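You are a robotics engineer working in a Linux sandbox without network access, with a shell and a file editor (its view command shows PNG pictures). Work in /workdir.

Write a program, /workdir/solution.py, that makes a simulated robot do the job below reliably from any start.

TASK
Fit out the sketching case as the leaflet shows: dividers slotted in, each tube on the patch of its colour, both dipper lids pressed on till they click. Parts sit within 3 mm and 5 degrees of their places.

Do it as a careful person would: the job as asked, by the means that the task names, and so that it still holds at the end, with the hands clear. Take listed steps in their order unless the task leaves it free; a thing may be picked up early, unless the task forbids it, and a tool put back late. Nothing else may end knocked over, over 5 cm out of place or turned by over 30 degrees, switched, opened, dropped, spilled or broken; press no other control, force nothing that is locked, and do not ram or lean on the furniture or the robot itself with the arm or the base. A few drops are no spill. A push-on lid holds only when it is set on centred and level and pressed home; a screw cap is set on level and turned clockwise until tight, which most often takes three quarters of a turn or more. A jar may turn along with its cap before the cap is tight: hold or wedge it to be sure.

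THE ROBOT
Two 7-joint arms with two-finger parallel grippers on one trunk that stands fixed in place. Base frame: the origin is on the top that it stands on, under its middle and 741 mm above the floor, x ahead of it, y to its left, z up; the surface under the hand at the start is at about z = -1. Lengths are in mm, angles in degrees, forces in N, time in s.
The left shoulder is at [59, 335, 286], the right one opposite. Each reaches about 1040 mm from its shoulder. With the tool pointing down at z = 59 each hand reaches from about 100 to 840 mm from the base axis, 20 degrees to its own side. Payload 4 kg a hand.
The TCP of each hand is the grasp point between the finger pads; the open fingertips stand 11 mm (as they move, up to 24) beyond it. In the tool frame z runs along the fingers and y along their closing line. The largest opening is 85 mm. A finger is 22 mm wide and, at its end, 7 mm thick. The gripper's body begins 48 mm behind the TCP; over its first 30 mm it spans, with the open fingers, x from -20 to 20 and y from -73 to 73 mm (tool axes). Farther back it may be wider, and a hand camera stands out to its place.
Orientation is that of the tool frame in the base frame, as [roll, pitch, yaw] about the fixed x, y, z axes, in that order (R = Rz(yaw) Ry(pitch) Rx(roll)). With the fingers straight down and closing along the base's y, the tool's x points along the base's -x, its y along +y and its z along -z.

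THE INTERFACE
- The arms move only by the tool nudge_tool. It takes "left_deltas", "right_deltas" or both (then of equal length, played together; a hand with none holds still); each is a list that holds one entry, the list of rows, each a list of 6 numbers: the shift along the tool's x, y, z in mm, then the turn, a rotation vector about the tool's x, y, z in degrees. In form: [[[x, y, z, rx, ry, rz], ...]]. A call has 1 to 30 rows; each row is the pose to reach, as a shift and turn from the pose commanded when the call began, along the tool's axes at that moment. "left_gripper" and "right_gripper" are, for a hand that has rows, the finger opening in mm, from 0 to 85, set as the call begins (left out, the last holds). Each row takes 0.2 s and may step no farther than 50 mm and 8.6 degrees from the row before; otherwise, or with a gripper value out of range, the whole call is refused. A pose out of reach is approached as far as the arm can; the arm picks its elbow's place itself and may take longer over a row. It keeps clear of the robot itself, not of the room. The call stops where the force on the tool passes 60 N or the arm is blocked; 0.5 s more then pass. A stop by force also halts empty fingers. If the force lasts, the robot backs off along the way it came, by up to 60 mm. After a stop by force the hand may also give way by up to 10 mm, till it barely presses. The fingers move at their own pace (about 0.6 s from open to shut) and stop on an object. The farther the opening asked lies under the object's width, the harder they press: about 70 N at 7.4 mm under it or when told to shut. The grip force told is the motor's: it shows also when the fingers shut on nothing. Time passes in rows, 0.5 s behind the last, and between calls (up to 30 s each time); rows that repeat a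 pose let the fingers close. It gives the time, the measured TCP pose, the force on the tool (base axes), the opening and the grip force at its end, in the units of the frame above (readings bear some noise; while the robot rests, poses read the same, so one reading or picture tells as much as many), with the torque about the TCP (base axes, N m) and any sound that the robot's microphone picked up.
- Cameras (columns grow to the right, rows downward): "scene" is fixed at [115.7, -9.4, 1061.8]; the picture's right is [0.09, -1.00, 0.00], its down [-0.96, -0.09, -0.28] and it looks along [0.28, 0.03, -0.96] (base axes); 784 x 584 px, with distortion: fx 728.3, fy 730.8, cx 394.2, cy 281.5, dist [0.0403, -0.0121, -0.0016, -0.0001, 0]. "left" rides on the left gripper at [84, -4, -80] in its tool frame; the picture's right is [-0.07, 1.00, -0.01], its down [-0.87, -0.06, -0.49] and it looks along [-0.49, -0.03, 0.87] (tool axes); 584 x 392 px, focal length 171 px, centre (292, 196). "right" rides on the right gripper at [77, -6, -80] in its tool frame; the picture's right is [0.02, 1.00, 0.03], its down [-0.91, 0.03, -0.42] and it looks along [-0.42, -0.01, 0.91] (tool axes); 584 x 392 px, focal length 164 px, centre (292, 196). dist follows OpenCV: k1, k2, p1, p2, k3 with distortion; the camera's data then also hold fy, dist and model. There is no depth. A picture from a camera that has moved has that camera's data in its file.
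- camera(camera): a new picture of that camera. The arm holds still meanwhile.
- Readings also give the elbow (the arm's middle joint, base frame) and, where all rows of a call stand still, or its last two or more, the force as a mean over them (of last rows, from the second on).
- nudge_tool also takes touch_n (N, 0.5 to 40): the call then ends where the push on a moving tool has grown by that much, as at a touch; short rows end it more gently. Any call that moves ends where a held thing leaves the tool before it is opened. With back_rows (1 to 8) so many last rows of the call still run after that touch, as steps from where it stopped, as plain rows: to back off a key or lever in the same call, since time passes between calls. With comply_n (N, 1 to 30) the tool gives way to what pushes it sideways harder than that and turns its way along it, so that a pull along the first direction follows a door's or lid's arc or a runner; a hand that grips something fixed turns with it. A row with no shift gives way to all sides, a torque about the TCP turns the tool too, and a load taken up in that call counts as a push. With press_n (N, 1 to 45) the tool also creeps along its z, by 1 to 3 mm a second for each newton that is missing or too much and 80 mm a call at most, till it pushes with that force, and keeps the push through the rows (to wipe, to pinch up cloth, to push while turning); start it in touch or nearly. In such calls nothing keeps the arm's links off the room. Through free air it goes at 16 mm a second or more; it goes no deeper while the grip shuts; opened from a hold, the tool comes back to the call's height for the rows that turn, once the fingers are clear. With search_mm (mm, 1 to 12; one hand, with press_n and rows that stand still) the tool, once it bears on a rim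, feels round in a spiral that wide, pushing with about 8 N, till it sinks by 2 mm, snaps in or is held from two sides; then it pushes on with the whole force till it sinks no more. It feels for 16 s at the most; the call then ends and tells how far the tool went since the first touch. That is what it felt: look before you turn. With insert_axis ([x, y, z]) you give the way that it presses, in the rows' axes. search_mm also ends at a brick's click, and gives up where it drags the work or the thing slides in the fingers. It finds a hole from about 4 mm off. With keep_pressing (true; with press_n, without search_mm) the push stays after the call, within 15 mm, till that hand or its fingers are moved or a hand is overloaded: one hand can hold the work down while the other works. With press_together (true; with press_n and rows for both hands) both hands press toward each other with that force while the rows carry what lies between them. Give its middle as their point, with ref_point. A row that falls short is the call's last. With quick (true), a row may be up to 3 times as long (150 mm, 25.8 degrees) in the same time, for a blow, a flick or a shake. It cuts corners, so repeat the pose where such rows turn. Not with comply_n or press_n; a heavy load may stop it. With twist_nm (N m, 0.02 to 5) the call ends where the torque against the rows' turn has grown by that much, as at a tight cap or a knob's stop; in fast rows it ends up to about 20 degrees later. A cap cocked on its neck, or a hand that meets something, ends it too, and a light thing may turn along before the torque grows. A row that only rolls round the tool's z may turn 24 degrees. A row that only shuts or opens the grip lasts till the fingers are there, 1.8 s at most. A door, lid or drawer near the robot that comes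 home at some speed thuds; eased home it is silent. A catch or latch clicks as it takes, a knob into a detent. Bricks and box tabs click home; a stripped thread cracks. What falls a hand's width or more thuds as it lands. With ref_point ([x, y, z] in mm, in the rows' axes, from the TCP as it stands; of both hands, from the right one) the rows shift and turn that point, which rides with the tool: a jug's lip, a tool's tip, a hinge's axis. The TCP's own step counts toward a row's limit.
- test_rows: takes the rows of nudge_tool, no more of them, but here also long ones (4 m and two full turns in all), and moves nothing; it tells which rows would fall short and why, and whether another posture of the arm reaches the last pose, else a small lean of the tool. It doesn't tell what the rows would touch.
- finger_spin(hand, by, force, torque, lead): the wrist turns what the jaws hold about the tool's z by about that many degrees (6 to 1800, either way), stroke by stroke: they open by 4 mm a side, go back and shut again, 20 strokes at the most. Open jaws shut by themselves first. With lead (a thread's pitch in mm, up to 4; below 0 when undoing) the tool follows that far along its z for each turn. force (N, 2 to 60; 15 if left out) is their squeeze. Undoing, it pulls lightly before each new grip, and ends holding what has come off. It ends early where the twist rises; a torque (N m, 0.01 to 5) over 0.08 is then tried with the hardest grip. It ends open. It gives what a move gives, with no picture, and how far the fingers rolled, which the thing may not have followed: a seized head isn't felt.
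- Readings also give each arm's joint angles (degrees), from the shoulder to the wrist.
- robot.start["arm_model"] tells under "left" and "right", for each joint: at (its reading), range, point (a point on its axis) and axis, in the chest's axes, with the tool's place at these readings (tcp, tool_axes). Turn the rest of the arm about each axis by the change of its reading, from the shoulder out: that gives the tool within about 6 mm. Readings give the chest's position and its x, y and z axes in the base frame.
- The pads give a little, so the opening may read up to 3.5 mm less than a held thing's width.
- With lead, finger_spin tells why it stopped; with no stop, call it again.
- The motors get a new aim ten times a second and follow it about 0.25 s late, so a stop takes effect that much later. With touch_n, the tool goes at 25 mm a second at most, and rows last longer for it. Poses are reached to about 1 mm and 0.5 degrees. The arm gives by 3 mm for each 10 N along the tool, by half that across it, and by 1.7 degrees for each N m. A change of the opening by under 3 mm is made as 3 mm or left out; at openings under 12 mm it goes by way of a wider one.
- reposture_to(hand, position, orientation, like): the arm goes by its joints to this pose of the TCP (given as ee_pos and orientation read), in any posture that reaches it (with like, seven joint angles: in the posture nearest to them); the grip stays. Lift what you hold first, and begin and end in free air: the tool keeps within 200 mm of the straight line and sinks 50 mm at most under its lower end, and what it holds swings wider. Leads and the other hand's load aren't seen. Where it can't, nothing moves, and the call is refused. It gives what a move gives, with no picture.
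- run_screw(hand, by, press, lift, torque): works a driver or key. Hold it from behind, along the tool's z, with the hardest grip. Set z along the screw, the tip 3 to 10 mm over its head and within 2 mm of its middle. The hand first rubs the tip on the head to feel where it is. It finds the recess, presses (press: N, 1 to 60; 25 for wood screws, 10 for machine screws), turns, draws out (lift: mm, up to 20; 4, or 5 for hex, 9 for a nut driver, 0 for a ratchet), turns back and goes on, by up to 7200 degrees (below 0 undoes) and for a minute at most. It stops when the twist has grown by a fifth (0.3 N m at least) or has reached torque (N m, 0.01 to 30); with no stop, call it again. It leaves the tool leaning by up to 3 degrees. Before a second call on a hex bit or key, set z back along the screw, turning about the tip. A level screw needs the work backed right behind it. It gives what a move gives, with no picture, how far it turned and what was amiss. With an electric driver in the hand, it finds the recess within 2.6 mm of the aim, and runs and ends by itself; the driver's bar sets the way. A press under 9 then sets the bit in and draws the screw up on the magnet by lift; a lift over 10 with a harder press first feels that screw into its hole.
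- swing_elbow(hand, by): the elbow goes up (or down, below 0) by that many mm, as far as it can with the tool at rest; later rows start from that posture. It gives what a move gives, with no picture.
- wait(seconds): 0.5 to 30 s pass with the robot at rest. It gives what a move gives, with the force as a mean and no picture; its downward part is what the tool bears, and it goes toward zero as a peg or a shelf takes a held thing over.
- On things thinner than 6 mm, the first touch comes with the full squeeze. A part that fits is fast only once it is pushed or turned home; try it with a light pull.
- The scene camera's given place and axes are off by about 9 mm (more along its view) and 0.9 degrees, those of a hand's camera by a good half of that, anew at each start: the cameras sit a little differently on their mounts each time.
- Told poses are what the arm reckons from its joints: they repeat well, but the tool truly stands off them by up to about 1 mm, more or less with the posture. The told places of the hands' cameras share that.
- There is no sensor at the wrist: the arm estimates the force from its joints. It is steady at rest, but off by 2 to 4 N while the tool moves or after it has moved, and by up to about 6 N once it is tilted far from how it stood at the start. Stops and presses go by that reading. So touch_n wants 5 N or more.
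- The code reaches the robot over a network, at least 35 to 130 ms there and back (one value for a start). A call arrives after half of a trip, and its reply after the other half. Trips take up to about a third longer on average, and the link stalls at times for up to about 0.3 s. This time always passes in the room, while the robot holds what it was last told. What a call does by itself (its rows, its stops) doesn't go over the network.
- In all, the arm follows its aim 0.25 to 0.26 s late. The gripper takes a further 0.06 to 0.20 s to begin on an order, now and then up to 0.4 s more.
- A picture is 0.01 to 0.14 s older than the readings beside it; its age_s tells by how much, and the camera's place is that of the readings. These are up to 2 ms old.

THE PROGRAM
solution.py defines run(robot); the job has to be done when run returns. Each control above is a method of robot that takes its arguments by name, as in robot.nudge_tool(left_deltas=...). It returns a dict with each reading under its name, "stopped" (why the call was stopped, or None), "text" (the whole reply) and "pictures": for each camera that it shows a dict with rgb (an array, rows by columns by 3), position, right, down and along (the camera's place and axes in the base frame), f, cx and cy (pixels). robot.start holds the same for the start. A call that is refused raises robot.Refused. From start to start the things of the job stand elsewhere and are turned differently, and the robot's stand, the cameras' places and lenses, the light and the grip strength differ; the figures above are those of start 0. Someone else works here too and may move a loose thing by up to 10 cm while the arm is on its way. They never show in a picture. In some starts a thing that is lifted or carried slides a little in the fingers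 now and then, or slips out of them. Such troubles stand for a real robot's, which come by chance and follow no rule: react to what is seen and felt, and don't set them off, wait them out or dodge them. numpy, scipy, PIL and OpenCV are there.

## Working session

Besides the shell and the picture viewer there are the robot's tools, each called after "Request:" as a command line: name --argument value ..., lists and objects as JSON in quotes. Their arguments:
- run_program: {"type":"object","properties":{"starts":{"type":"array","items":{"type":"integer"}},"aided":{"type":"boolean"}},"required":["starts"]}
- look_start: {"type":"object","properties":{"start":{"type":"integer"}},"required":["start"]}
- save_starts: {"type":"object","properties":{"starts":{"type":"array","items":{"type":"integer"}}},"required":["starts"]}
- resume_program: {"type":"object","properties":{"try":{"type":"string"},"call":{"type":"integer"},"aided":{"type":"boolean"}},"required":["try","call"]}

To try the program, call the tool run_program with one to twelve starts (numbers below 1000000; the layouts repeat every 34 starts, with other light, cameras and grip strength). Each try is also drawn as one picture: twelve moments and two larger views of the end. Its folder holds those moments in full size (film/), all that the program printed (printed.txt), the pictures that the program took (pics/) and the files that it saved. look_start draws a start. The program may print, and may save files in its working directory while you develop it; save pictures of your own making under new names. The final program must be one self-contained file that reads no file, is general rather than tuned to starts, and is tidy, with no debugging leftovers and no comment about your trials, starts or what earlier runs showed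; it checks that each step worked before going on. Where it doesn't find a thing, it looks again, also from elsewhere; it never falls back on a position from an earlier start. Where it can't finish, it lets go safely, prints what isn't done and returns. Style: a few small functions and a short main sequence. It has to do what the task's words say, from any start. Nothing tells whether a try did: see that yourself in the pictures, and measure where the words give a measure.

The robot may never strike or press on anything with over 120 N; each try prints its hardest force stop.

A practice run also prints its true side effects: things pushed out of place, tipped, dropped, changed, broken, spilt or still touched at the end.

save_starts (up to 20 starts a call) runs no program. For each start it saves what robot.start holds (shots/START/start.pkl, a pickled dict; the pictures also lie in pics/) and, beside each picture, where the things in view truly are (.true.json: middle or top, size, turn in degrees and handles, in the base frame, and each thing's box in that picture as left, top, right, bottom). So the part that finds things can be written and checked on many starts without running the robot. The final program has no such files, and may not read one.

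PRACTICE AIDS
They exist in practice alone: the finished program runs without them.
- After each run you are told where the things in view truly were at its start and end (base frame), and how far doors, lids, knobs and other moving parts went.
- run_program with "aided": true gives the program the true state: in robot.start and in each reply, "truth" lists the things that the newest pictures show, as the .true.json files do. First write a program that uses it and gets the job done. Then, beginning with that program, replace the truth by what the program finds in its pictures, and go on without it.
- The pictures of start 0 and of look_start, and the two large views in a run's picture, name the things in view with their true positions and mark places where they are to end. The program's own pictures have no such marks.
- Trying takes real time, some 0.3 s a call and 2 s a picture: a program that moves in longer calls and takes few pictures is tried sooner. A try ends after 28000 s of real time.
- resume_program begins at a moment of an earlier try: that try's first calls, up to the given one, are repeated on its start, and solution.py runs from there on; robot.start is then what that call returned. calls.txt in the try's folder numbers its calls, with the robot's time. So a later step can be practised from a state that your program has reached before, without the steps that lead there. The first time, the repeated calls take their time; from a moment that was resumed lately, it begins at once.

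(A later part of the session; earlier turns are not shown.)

```bash
cd /workdir && cat src/g_planning.py src/h_handling.py
```

```text
# ---------------------------------------------------------------- choosing a grasp

HOVER, LET_GO = 55, 3  # height from which a part is looked at; least opening beyond its width to let it go
SAFE_SPAN = -280, 330  # along the board: a part that falls here is far from the table's edge and from the wall
BACK_OFF = 70  # how far a hand draws back from the other one
REGRASP = 38  # the cost of setting a part aside to take it anew, where each mm that it has to drop costs 1
Plan = collections.namedtuple('Plan', 'cost grasp tool opening')


def tilt(tool):
    return np.degrees(np.arctan2(norm(tool[:2, 2]), -tool[2, 2]))


def effort(start, tool):
    """A cost for turning the tool to a pose, which favours an upright one."""
    return tilt(tool) / 4 + norm(difference(start, tool)[3:]) / 90


def finger_room(things, tool, *openings):
    points = moved(tool, np.vstack([finger_points(opening) for opening in openings]))
    return min([thing.distance(points).min() for thing in things], default=99)


def above(bench, tool, hold, height):
    """The tool's pose raised until the part that it holds is that high over the case's floor."""
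    return shift(z=bench.case.position[2] + height - moved(tool @ hold.pose, hold.shape.corners)[:, 2].min()) @ tool


def carrying_height(hold):
    """High enough to clear the case, even if the part has turned between the pads."""
    return 42 + .5 * hold.shape.half[0]


def hover_pose(bench, tool):
    hover = tool @ shift(z=-HOVER)
    return shift(z=max(0, bench.board[2, 3] + 75 - hover[2, 3])) @ hover


def headroom(bench, tool, opening):
    """How far above a pose the fingers have to stay, not to meet the case or what is in it."""
    points = moved(tool, finger_points(opening))
    points = points[points[:, 2] < points[:, 2].min() + 25]
    things = bench.ground, *bench.around(points.mean(0), 45)
    return 40 * (1 - min(thing.free_share(points + 40 * UP, points, .7).min() for thing in things))


def release_pose(bench, target, hold):
    """The lowest tool pose from which to let a part go onto its target.

    A tube stands on its tail, its other end raised as far as the fingers need it to be.
    """
    goal, opening = bench.case.pose @ target, hold.width + LET_GO
    tool = goal @ inverse(hold.pose)
    if hold.shape.family == 'tube':
        tail, things = moved(goal, [-hold.shape.half[0], 0, 0]), bench.around(tool[:3, 3], 60)
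        tools = (about(tail, -pitch * bench.case.pose[:3, 1]) @ tool for pitch in np.arange(0, 19, .5))
        tool = next((pose for pose in tools if finger_room(things, pose, opening) > 1), tool)
    return shift(z=headroom(bench, tool, opening)) @ tool


def drop(bench, target, tool, hold):
    """How far a part would fall to its target from a tool pose; infinite if that is too far for it."""
    height = moved(tool @ hold.pose - bench.case.pose @ target, hold.shape.corners)[:, 2].min()
    return height if height < (5 if hold.shape.family == 'tube' else 24) else np.inf


def way_in(bench, arm, seat, hold, start):
    """The cost and the best of the part's equal poses in a seat that the arm can reach with this hold, or None."""
    options = []
    for roll, symmetry in itertools.product({seat.kind.heel, -seat.kind.heel}, seat.kind.symmetries):
        target = seat.pose @ turn(x=roll) @ symmetry
        if tilt(target @ inverse(hold.pose)) < 32:
            tool = release_pose(bench, target, hold)
            options.append((drop(bench, target, tool, hold) + effort(start, tool), target, tool))
    for cost, target, tool in cheapest(options):
        if cost < REGRASP and arm.reaches(tool):
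            return cost, target
    return REGRASP, None


def alike(a, b):
    """Whether the fingertips of two tool poses close on about the same spots."""
    return abs(a[:, 1] @ b[:, 1]) > .9 and norm((a - b) @ [0, 0, 22, 1]) < 12


def plan_grasp(bench, arm, part, seat, bound=150):
    """The best way for an arm to take a part for its seat, or None if all cost more than the bound."""
    kind, things = part.shape, bench.around(part.position, 120, part)
    firm = [thing for thing in things if thing not in bench.loose]

    def crowding(tool, width, spare):
        room, floor, wall = (finger_room(near, tool, width, width + spare) for near in (things, [bench.ground], [arm.room]))
        if floor < -3 or room < -1 and finger_room(firm, tool, width, width + spare) < -1:
            return np.inf
        return (16 - spare) / 2 + 2 * max(0, 4 - room) ** 2 + 60 * ramp(floor, 1.5, -1) ** 2 + 4 * max(0, 5 - wall)
    options, best = [], None
    for symmetry, grasp in itertools.product(kind.symmetries, kind.grasps):
        tool = part.pose @ symmetry @ grasp.tool
        if tool[2, 2] < -.66:
            roll = abs(wrap(heading(tool[:, 0]) - heading(tool[:3, 3] - arm.shoulder)))
            failures = sum(alike(tool, failed) for failed in bench.failed_grasps)
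            options.append((grasp.cost + tilt(tool) / 8 + roll / 90 + 25 * failures, grasp, tool))
    for least, grasp, tool in cheapest(options):
        if least > bound - 3:
            break
        cost, spare = min((least + crowding(tool, grasp.hold.width, spare), spare) for spare in (16, 11, 6))
        opening = grasp.hold.width + grasp.spare + spare
        if cost < bound and all(arm.posture(pose, 3, opening) is not None for pose in (tool, hover_pose(bench, tool))):
            cost += way_in(bench, arm, seat, grasp.hold, tool)[0]
            if cost < bound:
                best, bound = Plan(cost, grasp, tool, opening), cost
    return best


def waypoints(bench, arm, seat):
    """Places by which a small part is carried, so as not to pass over cells that are still empty."""
    (x, y), start = seat.pose[:2, 3], moved(inverse(bench.case.pose), arm.pose[:3, 3])
    if seat.kind.half[0] > 60 or bench.over_case(arm.pose[:3, 3]):
        return []
    places = [(-165, -185), (-165, y)][int(start[0] < -130 or start[1] > 0):] if seat.base else [(x, -185)]
    return [moved(bench.case.pose, [*place, 0]) for place in places]


def spare_place(bench, arm):
    """A tool pose that sets the held part on a free place near the case, as nearly at rest as it can, or None."""
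    hold, things, spots = arm.held, bench.around(bench.board[:3, 3], 999), []
    footprint = box(np.linspace(-1, 1, 15) * hold.shape.half[0], np.linspace(-1, 1, 4) * (hold.shape.half[1] + 12), [0])
    places = np.r_[box(range(-120, 121, 20), range(-330, -170, 20), [BOARD]), box([-235], range(-150, 151, 50), [TABLE])]
    for place, yaw in itertools.product(bench.scale * places, range(0, 360, 45)):
        spot = bench.board @ shift(*place) @ turn(z=yaw) @ hold.shape.rest
        room = min(thing.distance(moved(spot, footprint)).min() for thing in things)
        if room > 5 and (place[0] > -200 or yaw % 180 == 90):
            shared = all(each.is_near(spot[:3, 3]) for each in bench.arms)
            spots.append((abs(place[0]) / 40 - min(room, 30) - 12 * shared, spot, place[2]))
    for most, (_, spot, level) in itertools.product((45, 30, 15, 0), cheapest(spots)[:30]):
        tool = min((spot @ symmetry @ inverse(hold.pose) for symmetry in hold.shape.symmetries),
                   key=lambda pose: effort(arm.pose, pose))
        tool = about(spot[:3, 3], unit(swing(tool[:3, 2], -UP)) * max(0, tilt(tool) - most)) @ tool
        tool = above(bench, tool, hold, level)
        rise = headroom(bench, tool, hold.width + LET_GO)
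        if rise < 12 and arm.reaches(shift(z=rise) @ tool):
            return shift(z=rise) @ tool
    return None


def hands_gap(relative, opening, other_opening):
    """The space between a hand and another one at that pose in its frame."""
    def one_way(pose, own, other):
        fingers = np.c_[finger_points(own), np.zeros(len(finger_points(own)))]
        return clearance(Thing(gripper(round(other)), pose), np.r_[WRIST, fingers])
    return min(one_way(relative, opening, other_opening), one_way(inverse(relative), other_opening, opening),
               gap(WRIST, np.c_[moved(relative, WRIST[:, :3]), WRIST[:, 3]]))


def takeovers(bench, giver, seat):
    """Grasps with which the other hand could take the held part and set it in, and its pose in the giver's frame."""
    hold, options = giver.held, []
    for symmetry, grasp in itertools.product(seat.kind.symmetries, seat.kind.usual_grasps):
        relative = hold.pose @ symmetry @ grasp.tool
        if relative[2, 2] < .3 and grasp.cost < 12 and not grasp.spare:
            room = min(hands_gap(relative, hold.width + extra, grasp.hold.width + 16 - extra) for extra in (0, 16))
            options += [(grasp.cost - min(room, 15), grasp, relative)] * int(room > 4)
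    for _, grasp, relative in cheapest(options)[:12]:
        if way_in(bench, giver.partner, seat, grasp.hold, giver.pose)[1] is not None:
            yield grasp, relative


def meeting_poses(bench, giver, relative):
    """Poses of the giver's tool in which the two hands lean toward each other, each from its own side."""
    options = []
    for lean, spin, skew in itertools.product(range(0, 91, 15), range(0, 360, 30), (0, 30, -30)):
        taking = turn(z=skew) @ turn(x=lean * giver.side) @ pointing_down(spin)
        giving = taking @ inverse(relative)
        giving[:3, 3] = 0
        options.append((max(lean, tilt(giving)) + 40 * giving[1, 2] * giver.side + abs(skew) / 6, giving))
    places = [(-40, -60), (-40, -220)][::-1 if giver.held.shape.round else 1]
    for place, height, (_, giving) in itertools.product(places, (100, 150), cheapest(options)[:24]):
        yield shift(*moved(bench.board, [*place, height])) @ giving


def plan_hand_over(bench, giver, seat):
    """The taker's grasp, its pose in the giver's frame, and the giver's pose."""
    taker, joints = giver.partner, giver.joints
    try:
        giver.joints = giver.posture(bench.parking(giver))
        for grasp, relative in list(takeovers(bench, giver, seat)):
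            for pose in meeting_poses(bench, giver, relative):
                giver.joints = giver.posture(pose)
                if giver.joints is not None and giver.posture(pose @ shift(z=-BACK_OFF), 25) is not None:
                    hovering = taker.posture(pose @ relative @ shift(z=-HOVER), 4, grasp.hold.width + 16)
                    if hovering is not None and taker.solve(pose @ relative, hovering) is not None:
                        return grasp, relative, pose
    finally:
        giver.joints = joints
    raise Trouble('the other hand cannot take it over')


# ---------------------------------------------------------------- taking a part and setting it down

def side_views(arm, point, hover):
    """Pictures of a point from both sides of a hovering pose."""
    views, upright = [], shift(*point[:2], hover[2, 3] + 10) @ pointing_down(heading(hover[:, 0]))
    for side in sorted((-65, 65), key=lambda y: norm(moved(hover, [0, y, 0]) - arm.pose[:3, 3])):
        steps = [shift(*upright[:3, :3] @ [-back, side, 0]) for back in (40, 0, -50)]
        if any(arm.visit(step @ pose) for pose in (upright, shift(z=25) @ hover, shift(z=70) @ hover) for step in steps):
            views.append(arm.picture())
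    return views or arm.look(point, 200, heading(hover[:, 0]) + 90, -30)


def choose(bench, seat):
    """A loose part for the seat, the arm that takes it best, and how; one that may lie on others comes first."""
    def rank(part):
        return not part.fallen, norm(part.position - bench.case.position) - 20 * part.position[2] * seat.kind.round
    parts = [part for part in bench.loose if part.shape is seat.kind]
    for part in sorted(parts, key=rank):
        best, bound = None, 150
        for arm in bench.arms_for(part.position):
            bench.park(arm.partner)
            plan = plan_grasp(bench, arm, part, seat, bound)
            if plan:
                log('plan', arm.name, plan.cost, plan.opening, 'tilt', tilt(plan.tool))  #D
                best, bound = (part, arm, plan), plan.cost - 12
        if best:
            return best
    for part in parts:
        bench.doubt(part)
    raise Trouble('neither hand can take it' if parts else 'it is nowhere to be seen')


def look_closely(bench, arm, part, hover):
    """Hover over a loose part and see how it lies."""
    views = side_views(arm, part.position, hover)
    arm.travel(hover, 2)
    views.append(arm.picture())
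    bench.doubt(part)
    others = bench.around(part.position)
    seen = identify(part.shape, part.pose, views, others, bench.ground_under(part.position))
    last = fit(part.shape, seen.pose, views[-1:], [.5] * 6, (1.5,), others)
    log('seen', told(seen, bench.board), 'moved', difference(part.pose, seen.pose), STATE['both'], 'last', last.outlined, len(views))  #D
    if seen.support < SEEN_WELL or last.outlined < .5 * seen.outlined:
        raise Trouble('it is no longer there')
    bench.note(seen, part.fallen)
    return seen


def feel_which_way_up(bench, arm, part):
    """Tell the hollow side of a lid or a dipper from its closed one by touch."""
    upright = part.pose @ turn(x=180 * (part.pose[2, 2] < 0))
    tool = min((upright @ spin @ part.shape.pressing for spin in part.shape.symmetries), key=lambda pose: effort(arm.pose, pose))
    arm.grip(0)
    if arm.visit(shift(z=50) @ tool):
        arm.feel(tool @ shift(z=7), touch_n=5)
        hollow = difference(tool, arm.pose)[2] > 4
        part.pose = upright @ turn(x=180 * (hollow == (part.shape.name == 'lid')))
        log('felt', part.shape.name, difference(tool, arm.pose)[2])  #D
        arm.move(shift(z=50) @ tool, speed=100)


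def close_on(arm, tool, grasp):
    """Go in from the hovering pose and shut the fingers on a part; for a shallow grip, feel for what it lies on."""
    hold, kind, further = grasp.hold, grasp.hold.shape, 3 * grasp.shallow
    arm.move(tool @ shift(z=-35))
    arm.feel(tool @ shift(z=further), touch_n=7)
    if norm(arm.pose[:3, 3] - tool[:3, 3]) > 3 + further / 2:
        raise Trouble('the fingers met something')
    arm.grip(hold.width - kind.squeeze)
    if arm.squeeze < 10 and kind.name != 'sponge' and not arm.stopped:
        arm.grip(hold.width - 8)
    log('gripped', hold.shape.name, arm.opening - hold.width, arm.squeeze)  #D
    if arm.stopped or arm.opening > hold.width + 4:
        arm.grip(max(arm.opening, hold.width) + LET_GO)
        raise Trouble('the fingers shut on something else')
    off_aim = nudged(np.eye(4), difference(tool, arm.pose) * [1, 0, 1, 0, 1, 0])
    arm.held = Hold(kind, inverse(off_aim) @ hold.pose, hold.width)


def work_free(bench, arm):
    """If the gripped part is wedged askew in a stand, tip up its other end and turn it straight."""
    part, slots = Thing(arm.held.shape, arm.pose @ arm.held.pose), moved(bench.board, bench.scale * STAND_SLOTS)
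    slot, skew = slots[part.distance(slots).argmin()], wrap(2 * (heading(part.pose[:, 0]) - heading(bench.board[:, 0]))) / 2
    if part.distance(slot[None]) < 6 and 4.5 < abs(skew) < 12:
        tipped = shift(z=2.5) @ about(slot, 9 * unit(np.cross(part.position - slot, UP))) @ arm.pose
        arm.feel(tipped, speed=5)
        arm.feel(about(slot, -skew * UP) @ tipped, speed=5)


def way_up(bench, arm):
    """Poses by which the gripped part rises, and comes in from the table's edge or the wall as soon as it is free."""
    start, hold = arm.pose, arm.held
    top = max(above(bench, start, hold, carrying_height(hold)), start, key=lambda pose: pose[2, 3])
    side = max(moved(inverse(bench.board) @ start, np.array([[0, 0, 0], hold.position]))[:, 1], key=abs)
    inward = np.clip(side, *SAFE_SPAN) - side
    end = shift(*inward * bench.board[:3, 1]) @ top
    joints = arm.solve(end, arm.joints)
    if abs(inward) < 10 or joints is None or min(arm.clearances(joints)) < 10:
        return [top]
    points = np.r_[finger_points(hold.width), moved(hold.pose, hold.shape.points)]
    things = bench.ground, *bench.around(start[:3, 3], 250)
    for rise in np.arange(15, top[2, 3] - start[2, 3], 8):
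        turning = shift(z=rise) @ start
        if all(thing.free_share(moved(turning, points), moved(end, points), 9).min() == 1 for thing in things):
            return [turning, end]
    return [top, end]


def lift_off(bench, arm):
    """Lift the gripped part clear, or let it go if it sticks to something. Tells whether it came up."""
    start, load = arm.pose, min(arm.force[2], 1.5)
    for poses, speed in (([shift(z=15) @ start], 30), (way_up(bench, arm), 100)):
        arm.move(*poses, speed=speed)
        if arm.force[2] < load - 10:
            arm.feel(*poses[:-1], start, speed=30)
            let_go(bench, arm)
            return False
    return True


def pick(bench, seat):
    """Take up a part for the seat; gives the arm that holds it."""
    known, arm, plan = choose(bench, seat)
    arm.grip(plan.opening)
    part = look_closely(bench, arm, known, hover_pose(bench, plan.tool))
    if part.fallen and seat.kind.name in ('lid', 'dipper') and abs(part.pose[2, 2]) > .97:
        feel_which_way_up(bench, arm, part)
    plan = plan_grasp(bench, arm, part, seat)
    if not plan:
        raise Trouble('it lies otherwise than it did')
    if abs(plan.opening - arm.opening) > 2:
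        arm.grip(plan.opening)
    if norm(difference(arm.pose, hover_pose(bench, plan.tool))) > 8:
        arm.travel(hover_pose(bench, plan.tool), 2)
    bench.lose(part)
    bench.failed_grasps.append(plan.tool)
    close_on(arm, plan.tool, plan.grasp)
    work_free(bench, arm)
    if not lift_off(bench, arm):
        bench.note(part, part.fallen)
        raise Trouble('it is stuck')
    check_hold(bench, arm, arm.picture())
    bench.failed_grasps.clear()
    return arm


def refit_held(arm, views, others=(), sideways=.5):
    """The held part as it shows in the views, should it have slid between the pads."""
    kind, closing = arm.held.shape, abs(arm.held.pose[1, :3])
    leeway = kind.fixable * np.maximum(sideways, np.r_[6 * (1 - closing ** 2), 10 * closing])
    slides = box([-6, 0, 6], [0, 5], np.array([-400, 0, 400]) / kind.half[0])
    starts = [arm.pose @ shift(x, 0, z) @ about(15 * UP, [0, pitch, 0]) @ arm.held.pose for x, z, pitch in slides]
    return best_of(fit(kind, start, views, leeway, (6, 4, 3, 2, 1.5), others) for start in starts)


def second_opinion(bench, arm, own_view):
    """Let the other hand's camera see from the side how the held part sits."""
    other, point = arm.partner, moved(arm.pose, arm.held.position)
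    closing = arm.pose[:3, 1] * np.sign(arm.pose[1, 1] * arm.side)
    views = [view for azimuth in heading(closing) + np.array([-30, 30])
             for view in other.look(point, 250, azimuth, -55) or other.look(point, 330, azimuth, -45)]
    offset = np.eye(4)  # between the two arms' reckonings
    if views and bench.over_case(point):
        case = fit(bench.case.shape, bench.case.pose, views, [1, 1, .7, .05, .05, .2], (2, 1.5), [arm.hand(), *bench.placed()])
        offset = bench.case.pose @ inverse(case.pose)
    for view in views:
        view.told, view.blockers = offset @ view.told, (*view.blockers, arm.hand())
    bench.park(other)
    seen = refit_held(arm, [own_view, *views])
    log('SECOND', [v.number for v in views], difference(arm.pose @ arm.held.pose, seen.pose), seen.outlined)  #D
    true_hold(arm, seen.pose)  #D
    return seen


def as_gripped(arm, view):
    """The held part as it shows near its known pose, or None if it seems to have slid."""
    kind, pose = arm.held.shape, arm.pose @ arm.held.pose
    seen, slid = fit(kind, pose, [view], kind.fixable * [1, .5, .7, .5, 1, .5], (3, 2, 1.5)), refit_held(arm, [view])
    log('hold', difference(pose, seen.pose), seen.outlined, 'slid', difference(pose, slid.pose), slid.outlined, 'w', arm.opening - arm.held.width, arm.squeeze)  #D
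    true_hold(arm, pose)  #D
    if not (slid.support > .6 * SEEN_WELL if kind.name == 'sponge' else arm.squeeze > 1.5 and arm.opening > 2):
        arm.held = None
        raise Trouble('it is not in the fingers')
    return seen if seen.outlined > (.87 if kind.family == 'divider' else .7) * slid.outlined else None


def check_hold(bench, arm, view, in_doubt=False):
    """See that the part is still in the fingers and how it sits there; if in doubt, against another background."""
    seen = as_gripped(arm, view)
    if seen is None and arm.visit(shift(z=60) @ arm.pose):
        view = arm.picture()
        seen = as_gripped(arm, view)
    if seen is None or in_doubt:
        seen = second_opinion(bench, arm, view)
    arm.held.pose = inverse(arm.pose) @ seen.pose


def hand_over(bench, giver, seat):
    """Pass the held part to the other hand, which takes it the right way up."""
    taker, (grasp, relative, pose) = giver.partner, plan_hand_over(bench, giver, seat)
    giver.travel(pose)
    taker.grip(grasp.hold.width + 16)
    hover = giver.pose @ relative @ shift(z=-HOVER)
    views = [taker.picture() for side in (-50, 50) if taker.visit(hover @ shift(-20, side, -30), 2)]
    taker.travel(hover, 2)
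    part = refit_held(giver, [*views, taker.picture()], [giver.hand()], sideways=3)
    log('HANDOVER', len(views), difference(giver.pose @ giver.held.pose, part.pose), part.support)  #D
    giving = part.pose @ inverse(giver.held.pose) if part.support > SEEN_WELL else giver.pose
    close_on(taker, giving @ relative, grasp)
    giver.held = None
    giver.grip(giver.opening + 16)
    giver.move(giver.pose @ shift(z=-BACK_OFF), speed=60)
    bench.park(giver)
    check_hold(bench, taker, taker.picture())
    return taker


def aim(bench, arm, target):
    """The tool pose from which to let the part go, from one picture of both the part and the case."""
    view = arm.picture()
    bench.follow_case([view], [Thing(arm.held.shape, arm.pose @ arm.held.pose)])
    check_hold(bench, arm, view)
    tool = release_pose(bench, target, arm.held)
    if drop(bench, target, tool, arm.held) > REGRASP:
        raise Trouble('it needs a better grip')
    return tool


def lower(arm, goal):
    """Lower the part; where it lands on an edge, sway it under a light push. Tells whether it went down."""
    arm.feel(goal, touch_n=6)
    for sway in (0, 1, 2):
        if arm.pose[2, 3] < goal[2, 3] + 2.5:
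            break
        log('sway', sway, difference(goal, arm.pose))  #D
        arm.bear(8)
        steps = sway * np.array([[0, 1], [0, -1], [1, 0], [-1, 0], [0, 0]])
        arm.feel(*(arm.pose @ shift(*step) for step in steps), speed=6)
        arm.bear(-8)
        arm.feel(shift(z=goal[2, 3] - arm.pose[2, 3]) @ arm.pose, speed=10, touch_n=6)
    return arm.pose[2, 3] < goal[2, 3] + 3.5


def hook_on(arm, goal):
    """Bring a lid in tilted, so that its low edge catches the neck and centres it. Tells whether it went down."""
    rim, axis = moved(goal @ arm.held.pose, -arm.held.shape.half * UP), goal[:3, 1]
    first, *rest = (shift(*(aside * np.cross(axis, UP) + height * UP)) @ about(rim, lean * axis) @ goal
                    for aside, height, lean in ((2, 11.5, 10), (2, 7.5, 10), (-2, 5.6, 10), (-2, 3.8, 0), (0, 3.4, 0)))
    arm.move(first)
    arm.feel(*rest, speed=6)
    arm.feel(goal, speed=10, touch_n=6)
    log('sway', 9, difference(goal, arm.pose))  #D
    return arm.pose[2, 3] < goal[2, 3] + 3.8


def let_go(bench, arm):
    """Open the fingers as wide as there is room, and lift the hand clear. Gives the part as it was left."""
    part, width = Thing(arm.held.shape, arm.pose @ arm.held.pose), max(arm.held.width, arm.opening)
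    things, arm.held = [bench.ground, *bench.around(arm.pose[:3, 3])], None
    arm.grip(width + next((extra for extra in (16, 12, 8, 5, 4) if finger_room(things, arm.pose, width + extra) > .5), LET_GO))
    bench.rise(arm)
    return part


def carry(bench, arm, seat):
    """Bring the held part over its seat; gives the pose in the case that it is to have."""
    target = way_in(bench, arm, seat.on_base(), arm.held, arm.pose)[1]
    if target is None:
        raise Trouble('it needs a better grip')
    goal = above(bench, release_pose(bench, target, arm.held), arm.held, carrying_height(arm.held))
    stops = [shift(*(place - goal[:3, 3])[:2]) @ goal for place in waypoints(bench, arm, seat)]
    sabotage(bench, arm, [*stops, goal])  #D
    for stop in stops:
        arm.visit(stop)
    arm.travel(goal)
    return target


def place(bench, arm, seat):
    """Set the held part into its seat."""
    for _ in range(3):
        target = carry(bench, arm, seat)
        arm.move(above(bench, aim(bench, arm, target), arm.held, WALL_TOP * bench.scale + 7))
        goal = aim(bench, arm, target)
        if norm((goal - arm.pose)[:2, 3]) > 1.5:
            arm.move(above(bench, goal, arm.held, WALL_TOP * bench.scale + 7))
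        if hook_on(arm, goal) if seat.base else lower(arm, goal):
            log('down', seat.kind.name, difference(bench.case.pose @ target, arm.pose @ arm.held.pose), 'short', arm.pose[2, 3] - goal[2, 3])  #D
            let_go(bench, arm)
            return
        arm.move(above(bench, arm.pose, arm.held, 50), speed=60)
        check_hold(bench, arm, arm.picture(), in_doubt=True)
    raise Trouble('it does not go down into its seat')


def put_aside(bench, arm):
    """Set the held part down on a free place, or else straight below."""
    tool = spare_place(bench, arm)
    if tool is None or not arm.visit(above(bench, tool, arm.held, carrying_height(arm.held))):
        tool = above(bench, arm.pose, arm.held, TABLE)
    arm.feel(tool, touch_n=6)
    part = let_go(bench, arm)
    part.set_aside = True
    bench.note(part)
    bench.lose(part)
```

```bash
cd /workdir && cat src/i_job.py src/f_bench.py exp/brush.py
```

```text
# ---------------------------------------------------------------- checking and correcting

SLIDE_SHARES = {'tube': (1.1, .78), 'sponge': 1.6}  # of the way to go: a tube rolls on sideways, a sponge springs back


def locate(bench, seat, views):
    """The part that shows in or near a seat, or None if an empty slot or a bare dipper would look as much like it."""
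    def seen_in(each):
        pose = bench.case.pose @ each.pose
        others = [thing for thing in bench.around(pose[:3, 3])
                  if thing.shape not in (seat.kind, each.kind) or norm((thing.pose - pose)[:2, 3]) > 15]
        return identify(each.kind, pose, views, others)
    part = seen_in(seat)
    empty = .8 * seen_in(seat.base).support if seat.base else .42 * (seat.kind.name == 'long divider')
    log('SEAT', seat.kind.name, difference(bench.case.pose @ seat.pose, part.pose) * seat.kind.fixable, 'support', part.support, 'empty', empty)  #D
    true_seat(bench, seat)  #D
    return part if part.support > max(empty, .25) else None


def misfit(bench, seat, part):
    """How far a part is from its place, as a share of the 3 mm and 5 degrees that are allowed."""
    misses = [difference(bench.case.pose @ seat.pose, part.pose @ symmetry) for symmetry in seat.kind.symmetries]
    miss = min(misses, key=norm) * seat.kind.fixable
    miss[2] -= np.clip(miss[2], -1, 1.5)  # within what the pictures can tell of heights
    if seat.kind.heel:  # its top and its underside lie to either side of its axis
        miss[1], miss[3] = abs(miss[1]) + .5, max(0, abs(miss[3]) - 2 * seat.kind.heel)
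    return max(norm(miss[:3]) / 3, norm(miss[3:]) / 5)


def touch_top(bench, arm, part, goal):
    """Set the fingertips on a part that lies in the case, on a spot from where it can be slid to the goal."""
    kind = part.shape
    level = shift(*(part.position - goal[:3, 3])) @ about(goal[:3, 3], rotvec(part.pose @ inverse(goal)) * UP) @ goal
    tools = [level @ kind.pressing @ turn(z=spin) for spin in range(0, 360, 90 if kind.round else 180)]
    tools = [shift(*(goal - level)[:2, 3] * share) @ tool for share in (0, .3, .6, 1) for tool in tools]
    tool = min(tools, key=lambda pose: effort(arm.pose, pose) + 99 * (finger_room([bench.case], pose, kind.straddle) < .7))
    arm.grip(kind.straddle)
    arm.travel(shift(z=40) @ tool)
    arm.feel(shift(z=4) @ tool, touch_n=5)
    if not arm.stopped:
        arm.feel(shift(z=min(0, goal[2, 3] - level[2, 3]) - 3) @ tool, speed=10, touch_n=5)


def slide_home(bench, arm, seat, part):
    """Bear lightly on a part and slide it to its place."""
    goal = bench.case.pose @ seat.pose
    touch_top(bench, arm, part, goal)
    spin = rotvec(goal @ inverse(part.pose)) * UP * (not seat.kind.round)
    way = (goal - part.pose)[:2, 3] @ goal[:2, :2] * SLIDE_SHARES.get(seat.kind.family, 1)
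    way[0] += .6 * (seat.kind.family == 'tube')  # it slips back down its own slope
    end = shift(*goal[:2, :2] @ way) @ about(part.position, spin) @ arm.pose
    force = 12 if seat.kind.family == 'divider' else 5
    arm.bear(force)
    for share in (1, .5):
        arm.feel(nudged(arm.pose, share * difference(arm.pose, shift(z=arm.pose[2, 3] - end[2, 3]) @ end)), speed=5)
    arm.bear(-force)
    bench.rise(arm)


def push_brush(bench, arm, seat, brush):
    """Push a brush along its rests to its place, by the end that stands out."""
    goal, length = bench.case.pose @ seat.pose, seat.kind.corners[:, 0]
    out = moved(inverse(goal), brush.position)[0]
    inward = (np.mean(BRUSH_RESTS) * bench.scale - seat.pose[0, 3]) / 7
    tips = goal @ shift(length.max() + 11 if out > 0 else length.min() - 11, inward, fingertip(0) - 3)
    tool = min((tips @ pointing_down(azimuth) for azimuth in (0, 180)), key=lambda pose: effort(arm.pose, pose))
    start = shift(*goal[:3, 0] * (out + 5 * np.sign(out))) @ tool
    arm.grip(0)
    arm.travel(shift(z=40) @ start)
    arm.feel(start, touch_n=6)
    if not arm.stopped:
        arm.feel(tool, speed=10)
        arm.feel(start, speed=20)
    bench.rise(arm)


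def press_lid(bench, arm, seat, lid):
    """Press a lid ever harder until it clicks."""
    touch_top(bench, arm, lid, lid.pose)
    start, pushed = arm.force[2], 0
    while not arm.clicked and arm.force[2] - start < 42 and pushed < 70:
        arm.bear(7)
        pushed += 7
    arm.bear(-pushed)
    seat.needs_click = not arm.clicked
    bench.rise(arm)


def settle(bench, arm, seat):
    """Look at the part in its seat, press it on if it is a lid, and slide it until it is well within its limits."""
    seat.found = None
    for allowed in (.5, .55, .6, .65, .7, .75, .8, .85):
        views = [arm.picture()] + side_views(arm, moved(bench.case.pose, seat.pose[:3, 3]), arm.pose)
        bench.follow_case(views, [Thing(seat.kind, bench.case.pose @ seat.pose)])
        part = locate(bench, seat, views)
        if part is None:
            raise Trouble('it is not in its seat')
        off = misfit(bench, seat, part)
        if off > (2 if seat.needs_click else 5):
            break
        if seat.needs_click:
            press_lid(bench, arm, seat, part)
        elif off > allowed:
            (push_brush if seat.kind.name == 'brush' else slide_home)(bench, arm, seat, part)
        else:
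            seat.found = inverse(bench.case.pose) @ part.pose
            return
    bench.note(part, fallen=True)
    raise Trouble('it does not sit as it should')


def revisit(bench, seat):
    """Go over a seat that has its part in it already, and see that it sits right."""
    part = Thing(seat.kind, bench.case.pose @ seat.pose)
    arm = bench.open_arm if bench.open_arm.is_near(part.position) else bench.rack_arm
    bench.note(part)
    bench.lose(part)
    bench.park(arm.partner)
    arm.grip(60)
    azimuth = heading(part.position - arm.shoulder) - 60 * arm.side
    arm.travel(shift(*part.position[:2], bench.board[2, 3] + 85) @ pointing_down(azimuth))
    arm.clicked = False
    settle(bench, arm, seat)


def doubtful_seats(bench):
    """Look the whole case over, for parts that are no longer as they were left."""
    arm, doubtful = bench.open_arm, []
    bench.overview()
    arm.grip(85)
    views = [view for spot in moved(bench.case.pose, box([-70, 50], [-110, 0, 110], [0]))
             for view in arm.look(spot, 175, heading(-bench.case.pose[:, 0]))]
    bench.follow_case(views)
    filled = [seat for seat in bench.seats if seat.found is not None and seat.kind.family != 'divider']
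    for seat in filled:
        if not any(other.base is seat for other in filled):
            part = locate(bench, seat, nearest_views(views, moved(bench.case.pose, seat.pose[:3, 3]), 4) or views)
            doubtful += [seat] * (part is None or bool(misfit(bench, seat, part) > .75))
    return doubtful


# ---------------------------------------------------------------- the job

MOST_ATTEMPTS = 8


def recover(bench):
    """After a trouble: hands clear, and nothing in them."""
    for arm in 2 * sorted(bench.arms, key=lambda arm: bool(arm.held)):
        with contextlib.suppress(Trouble):
            if not arm.held and arm.squeeze > 1.5:
                arm.grip(arm.opening + 2 * LET_GO)
            if not arm.held and norm((arm.pose - arm.partner.pose)[:3, 3]) < 100:
                arm.move(arm.pose @ shift(z=-BACK_OFF), speed=60)
            bench.rise(arm)
            if arm.held:
                check_hold(bench, arm, arm.picture())
                bench.park(arm.partner)
                put_aside(bench, arm)


def attempt(step, bench, seat):
    """Try a step for a seat; after a trouble, tell of it and get ready to go on."""
    try:
        step(bench, seat)
    except Trouble as trouble:
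        log('TROUBLE', seat.kind.name, trouble); STATE['trouble'] = trouble = str(trouble)[:50]  #D
        print = lambda *a: None  #D
        print(f'{seat.kind.name}: {trouble}')
        recover(bench)
        dump(bench, 'retry')  #D
    except Exception as e: import traceback; log(traceback.format_exc()); __import__('builtins').print('CRASH', repr(e)[:80]); recover(bench)  #D


def put_in(bench, seat):
    """Take a part for a seat, turn it over if need be, set it in and check it."""
    arm = pick(bench, seat)
    lean = min(tilt(seat.pose @ symmetry @ inverse(arm.held.pose)) for symmetry in seat.kind.symmetries)
    if lean > (60 if seat.kind.round else 32) and seat.kind.family not in ('tube', 'brush'):
        arm = hand_over(bench, arm, seat)
    arm.clicked = False
    place(bench, arm, seat)
    seat.needs_click &= not arm.clicked
    if arm.is_near(moved(bench.case.pose, seat.pose[:3, 3])):
        settle(bench, arm, seat)
    else:
        revisit(bench, seat)


def fill(bench, seat):
    """One attempt at a seat. A part that lies nearly right in it is by turns pushed home and taken out again."""
    seat.attempts += 1
    bench.overview()
    if bench.missing(seat.kind):
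        bench.look_for(seat.kind, thoroughly=seat.attempts > 3)
        seat.attempts += not any(part.shape is seat.kind for part in bench.loose)
        if seat.needs_click and not any(bench.over_case(part.position) for part in bench.loose):
            revisit(bench, seat.base)
    inside = [part for part in bench.loose if part.shape is seat.kind and misfit(bench, seat, part) < 5]
    if inside and (seat.attempts % 2 == 0 or seat.base and not seat.needs_click):
        bench.lose(inside[0])
        revisit(bench, seat)
    else:
        put_in(bench, seat)


def next_seat(bench):
    """The first seat of the leaflet that is empty and worth another attempt, or None."""
    return next((seat for seat in bench.seats if seat.found is None and seat.attempts < MOST_ATTEMPTS
                 and (seat.base is None or seat.base.found is not None)), None)


def fill_seats(bench):
    while seat := next_seat(bench):
        if not seat.attempts: dump(bench, seat.kind.name)  #D
        STATE['trouble'] = ''  #D
        attempt(fill, bench, seat)
        if 'nowhere' in STATE['trouble']: seat.attempts += 3  #D
        if seat.found is None and seat.attempts >= MOST_ATTEMPTS: raise Trouble('given up')  #D


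def run(robot):
    bench = Bench(robot)
    try:
        bench.take_stock()
        fill_seats(bench)
        dump(bench, 'review')  #D
        for seat in doubtful_seats(bench):
            attempt(revisit, bench, seat)
        fill_seats(bench)
        bench.park_both()
        dump(bench, 'end')  #D
    except Trouble as trouble:
        print(f'Cannot go on: {trouble}')
        recover(bench)
    undone = [seat.kind.name for seat in bench.seats or leaflet(1) if seat.found is None]
    print('Not done: ' + ', '.join(undone) if undone else 'The case is fitted out.')
# ---------------------------------------------------------------- the bench

CLUTTER = Shape([(None, box([-900, 900], [-900, 900], [-100, 42]))])
OPEN_VIEWS = [(160, -60, 90), (190, -200, 90), (190, -330, 90), (60, -330, 90), (60, -200, 90), (-70, -200, 90),
              (-70, -330, 90), (-190, -310, 90), (-200, -180, 90), (-190, -50, 90)]  # x, y, the camera's side
RACK_VIEWS = [(-190, 50, 90), (160, 70, 90), (30, 210, 90), (70, 200, -90), (30, 310, -90), (-130, 280, -90), (-110, 170, -90)]
SEEN_WELL, SURE = .3, .55  # supports


def furniture(scale):
    """What the arms keep out of, round the middle of the board: the wall at its nearest, the leaflet, the cabinet."""
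    return Shape([(None, box([-2000, 2000], [max(410, 385 * scale + 28.5), 900], [-900, 2000])),
                  (None, np.r_[box([195, 440], [-265, 265], [TABLE]), box([328, 410], [-265, 265], [262])]),
                  (None, box([120, 900], [-1200, -475], [-900, 170]))])


def spot_case(view):
    """A score and a rough pose for the case, from its coloured patches in one picture."""
    patches, plans, found = Shape(PATCHES[:4]), Plans([view], shift(450, 0, 12), (400, 400)), []
    for yaw in (*range(-24, 25, 3), *range(156, 205, 3)):
        score = correlate(plans.at(0, PAINTS[:4])[2:], templates(patches, PAINTS[:4], turn(z=yaw))[2:])
        peak = np.unravel_index(score.argmax(), score.shape)
        found.append((score[peak], plans.frame @ shift(*plans.points[peak]) @ turn(z=yaw)))
    return max(found, key=lambda entry: entry[0])


def balance_colours(views, case, scale):
    """Set a camera's white balance by the white patch."""
    white = moved(case.pose, scale * box(np.linspace(15, 85, 8), [-95, -100, -105], [0]))
    seen = np.median([view.shows(white[None])[0] for view in views], (0, 1))
    views[0].lens.balance *= np.float32([185, 180, 170] / seen)


class Bench:
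    """The arms, the case and the parts, as far as they are known."""

    def __init__(self, robot):
        self.arms = left, right = Arm(robot, 'left'), Arm(robot, 'right')
        left.partner, right.partner = right, left
        score, pose = max((spot_case(arm.view_from(robot.start)) for arm in self.arms), key=lambda entry: entry[0])
        log('spot', score, pose[:3, 3], heading(pose[:, 0]))  #D
        self.scale, self.case = 1., Thing(None, pose)
        self.set_board(pose)
        self.rack_arm, self.open_arm = (left, right) if pose[0, 0] > 0 else (right, left)
        self.seats, self.loose, self.failed_grasps, self.overviews = [], [], [], []
        self.lost = collections.defaultdict(list)

    def set_board(self, pose):
        self.board = shift(*pose[:3, 3]) @ turn(z=heading(pose[:, 0]))
        self.ground, self.stands = (Thing(Shape(solids, self.scale), self.board) for solids in (GROUND, stands()))
        for arm in self.arms:
            arm.room, arm.clutter = Thing(furniture(self.scale), self.board), Thing(CLUTTER, self.board)

    def rise(self, arm):
        """Lift a hand straight up, clear of all that lies on the table."""
        lift = self.board[2, 3] + 85 - arm.pose[2, 3]
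        if lift > 3:
            arm.move(shift(z=lift / 4) @ arm.pose, shift(z=lift) @ arm.pose, speed=100)

    def parking(self, arm):
        """A pose up and aside, out of the other arm's way, from which the hand's camera overlooks the table."""
        place = moved(self.board, [0, 315 if arm is self.rack_arm else -500, 340])
        return shift(*place) @ pointing_down(heading(self.board[0, 0] * self.board[:, 0]))

    def park(self, arm):
        if norm(difference(arm.pose, self.parking(arm))) > 10:
            arm.travel(self.parking(arm))

    def park_both(self):
        lower, upper = sorted(self.arms, key=lambda arm: arm.pose[2, 3])
        with contextlib.suppress(Trouble):  # the other arm may have to make way first
            self.park(lower)
        self.park(upper)
        self.park(lower)

    def calibrate(self, arm):
        """Look at the empty case from all sides, to learn its place and size and how the camera sits."""
        target = moved(self.case.pose, [35, 15, 0])
        azimuth, views = heading(target - arm.shoulder), []
        for distance, side, lean in ((260, 130, 10), (170, 90, 25), (170, 20, -10), (200, -60, 25), (170, -100, 0),
                                     (190, -150, 20)):
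            views += arm.look(target, distance, azimuth - arm.side * side, lean)
        case, scale = calibrate(PATCHES[:4], self.scale, self.case.pose, views, (20, 14, 10, 6, 4),
                                [30, 30, 15, .01, .01, 5, 4, 4, 6, .5, .5, .5, .002])
        case, scale = calibrate(PATCHES[:4], scale, case.pose, views, (4, 3, 2),
                                [30, 30, 15, .1, .1, 5, 8, 8, 12, 1, 1, 1, .1])
        balance_colours(views, case, scale)
        self.case, self.scale = calibrate(empty_case(), scale, case.pose, views, (3, 2, 2, 1.5, 1.5),
                                          [30, 30, 15, .1, .1, 5, 8, 8, 12, 1, 1, 1, .1])
        log('cal', arm.name, len(views), self.case.position, rotvec(self.case.pose), '%.4f' % self.scale, difference(np.eye(4), arm.lens.mount), arm.lens.balance)  #D
        return views

    def overview(self):
        """Keep pictures of the whole table from both parked hands, to tell later where a part has gone."""
        self.park_both()
        self.overviews.append([arm.picture() for arm in self.arms])

    def take_stock(self):
        """Learn where the case and all the parts are."""
        views = []
        for arm in (self.open_arm, self.rack_arm):
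            self.park_both()
            views += self.calibrate(arm)
            self.set_board(self.case.pose)
            views += self.survey(arm)
        self.seats, plans = leaflet(self.scale), Plans(views, self.board, (320, 450))
        for kind in sorted(dict.fromkeys(seat.kind for seat in self.seats), key=lambda k: k.name in ('white tube', 'dipper')):
            self.search(kind, plans)

    def survey(self, arm, turned=0):
        self.park_both()
        return [view for x, y, azimuth in (RACK_VIEWS if arm is self.rack_arm else OPEN_VIEWS)
                for view in arm.look(moved(self.board, [x, y, 0]), 195, heading(self.board[:, 0]) + azimuth + turned)]

    def placed(self):
        return [Thing(seat.kind, self.case.pose @ seat.found) for seat in self.seats if seat.found is not None]

    def around(self, point, reach=100, but=None):
        """The known things near a point."""
        return [thing for thing in (self.case, self.stands, *self.loose, *self.placed())
                if thing is not but and thing.distance(point[None])[0] < reach]

    def over_case(self, point):
        return (abs(moved(inverse(self.case.pose), point)[:2]) < self.case.shape.corners.max(0)[:2]).all()

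    def ground_under(self, point):
        return Thing(self.ground.shape, shift(z=-BOARD * self.scale) @ self.board) if self.over_case(point) else self.ground

    def arms_for(self, point):
        """The arms, the one on the point's side first."""
        return (self.rack_arm, self.open_arm)[::1 if moved(inverse(self.board), point)[1] > 40 else -1]

    def missing(self, kind):
        return (sum(seat.kind is kind and seat.found is None for seat in self.seats)
                - sum(part.shape is kind for part in self.loose))

    def last_lost(self, kind):
        """The last firm sight of the latest part of a kind to have gone missing, or None."""
        return next(reversed(self.lost[kind][:self.missing(kind)]), None)

    def note(self, part, fallen=False):
        """Count on where a loose part has just been seen."""
        part.fallen, part.last_seen = fallen, max(0, len(self.overviews) - 1)
        part.before = self.last_lost(part.shape) if fallen else None
        self.loose.append(part)

    def lose(self, part, sight=None):
        """Count no more on where a loose part lay."""
        self.lost[part.shape][max(0, self.missing(part.shape)):] = [sight or part]
        self.loose.remove(part)

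    def doubt(self, part):
        """Have a part looked for anew; if it seemed to have fallen there, as before."""
        self.lose(part, part.before)

    def search(self, kind, plans, needed=SEEN_WELL):
        """Add the missing parts of a kind that lie about in the plans to the known ones."""
        def vacant(pose):
            point = pose[:3, 3]
            if kind.family in ('divider', 'brush') and self.stands.distance(point[None]) > 100:
                return False  # they stand upright only there; elsewhere the board's edge may look like one
            return not (self.over_case(point) or self.around(point, 6) or self.open_arm.room.distance(point[None]) < -5)
        poses, found = itertools.islice(sightings(kind, plans, stances(kind, self.scale)), 40), []
        for pose in itertools.islice(filter(vacant, poses), 2 * self.missing(kind) + 1):
            views = nearest_views(plans.views, pose[:3, 3])
            if len(views) > 1:
                found.append(identify(kind, pose, views, self.around(pose[:3, 3]), self.ground))
        for part in sorted(found, key=lambda thing: -thing.support):
            if part.support > needed and self.missing(kind) and vacant(part.pose):
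                self.note(part)
            log('found' if part in self.loose else '  not', told(part, self.board))  #D

    def examine(self, kind, pose):
        """Look at a place from all round, for a part that may lie there anyhow."""
        point, views = pose[:3, 3], []
        for arm in self.arms_for(point):
            if len(views) < 3:
                self.park(arm.partner)
                arm.grip(85)
                views += [view for spot in box([-55, 55], [-60, 60], [0])[[0, 1, 3, 2]]
                          for view in arm.look(point + spot, 180, heading(point - arm.shoulder) - 60 * arm.side)]
        if not views:
            return Thing(kind, pose)
        others = self.around(point, 100 + kind.half[0])
        part = best_of(identify(kind, start @ turn(y=flip), views, others, self.ground_under(point))
                       for start in tumbled(kind, pose, views, others) for flip in (0, 180))
        log('examined', moved(inverse(self.board), point), [v.number for v in views], told(part, self.board), true_miss(part))  #D
        return part

    def track_down(self, old, ever_since):
        """The best sight of a lost part, at its old place or where the table changed while it left that, or ever since."""
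        kind, overviews, part = old.shape, self.overviews[old.last_seen:], Thing(old.shape, None)
        steps = [Changes(*pair, self.board, (380, 450)) for pair in zip(overviews, overviews[1:])]
        step = max(steps, key=lambda step: step.amount(old))
        if ever_since and len(steps) - steps.index(step) < 8:
            step = Changes(overviews[steps.index(step)], overviews[-1], self.board, (380, 450))
        log('changes', np.array([step.amount(old) for step in steps]).round())  #D
        poses = itertools.islice(sightings(kind, step, fallen_stances(kind)), 8 if kind.round else 5)
        poses = sorted(poses, key=lambda pose: norm((pose - old.pose)[:2, 3]) < 10)
        for pose in [old.pose, *poses] if old.set_aside or step.amount(old) < 40 else [*poses, old.pose]:
            seen = self.examine(kind, pose)
            log('amount', step.amount(seen))  #D
            if seen.support > SURE:
                return seen
            if norm(seen.position - old.position) < 20 or step.amount(seen) > 50:
                part = best_of([part, seen])
        return part

    def look_for(self, kind, thoroughly):
        """Find a missing part: where the table has changed, then all over it from new sides."""
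        old = self.last_lost(kind)
        part = self.track_down(old, thoroughly) if old else Thing(kind, None)
        if part.support < (SURE if thoroughly else .43):
            turned = 50 * len(self.overviews) % 150 - 50
            views = [view for arm in self.arms for view in self.survey(arm, turned)]
            self.search(kind, Plans(views, self.board, (350, 450)), max(part.support * (not thoroughly), SEEN_WELL))
        if part.support > SEEN_WELL and self.missing(kind):
            self.note(part, fallen=True)

    def follow_case(self, views, others=()):
        """See where the case stands now."""
        def case_near(pose, reaches):
            return fit(self.case.shape, pose, views, [5, 5, 1, .05, .05, 2], reaches, [*self.placed(), *others])
        case = case_near(self.case.pose, (6, 4, 2, 1.5))
        log('case', difference(self.case.pose, case.pose), 'support', case.support)  #D
        if case.support < .4:
            spotted = nudged(self.case.pose, difference(self.case.pose, spot_case(views[0])[1]) * [1, 1, 0, 0, 0, 1])
            starts = [pose @ shift(*step) for pose in (self.case.pose, spotted) for step in box([-12, 0, 12], [-12, 0, 12], [0])]
            elsewhere = best_of(case_near(start, (12, 8, 5, 3, 2, 1.5)) for start in starts)
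            log('case elsewhere', difference(self.case.pose, elsewhere.pose), 'support', elsewhere.support)  #D
            case = elsewhere if elsewhere.support > 1.3 * case.support else case
        if case.support < .2:
            raise Trouble('the case is not where it was')
        self.case = case


def run(robot):
    b=restore(robot);dump(b,'x');b.seats[5].attempts=9
    for seat,offs in zip(b.seats[18:],((4,-4,0),(-4,4,0))):
        true=seat.pose;seat.pose=true@shift(offs[0]);attempt(fill,b,seat)
        for o in offs[1:]:
            seat.pose=true@shift(o);dump(b,'brush');attempt((lambda b,s: settle(b,b.rack_arm,s)) if o else revisit,b,seat)
    for seat in b.seats[6:9]:
        dump(b,seat.kind.name);attempt(fill,b,seat)
    print([s.found is not None for s in b.seats[6:9]+b.seats[18:]])
run=guarded(run)
```

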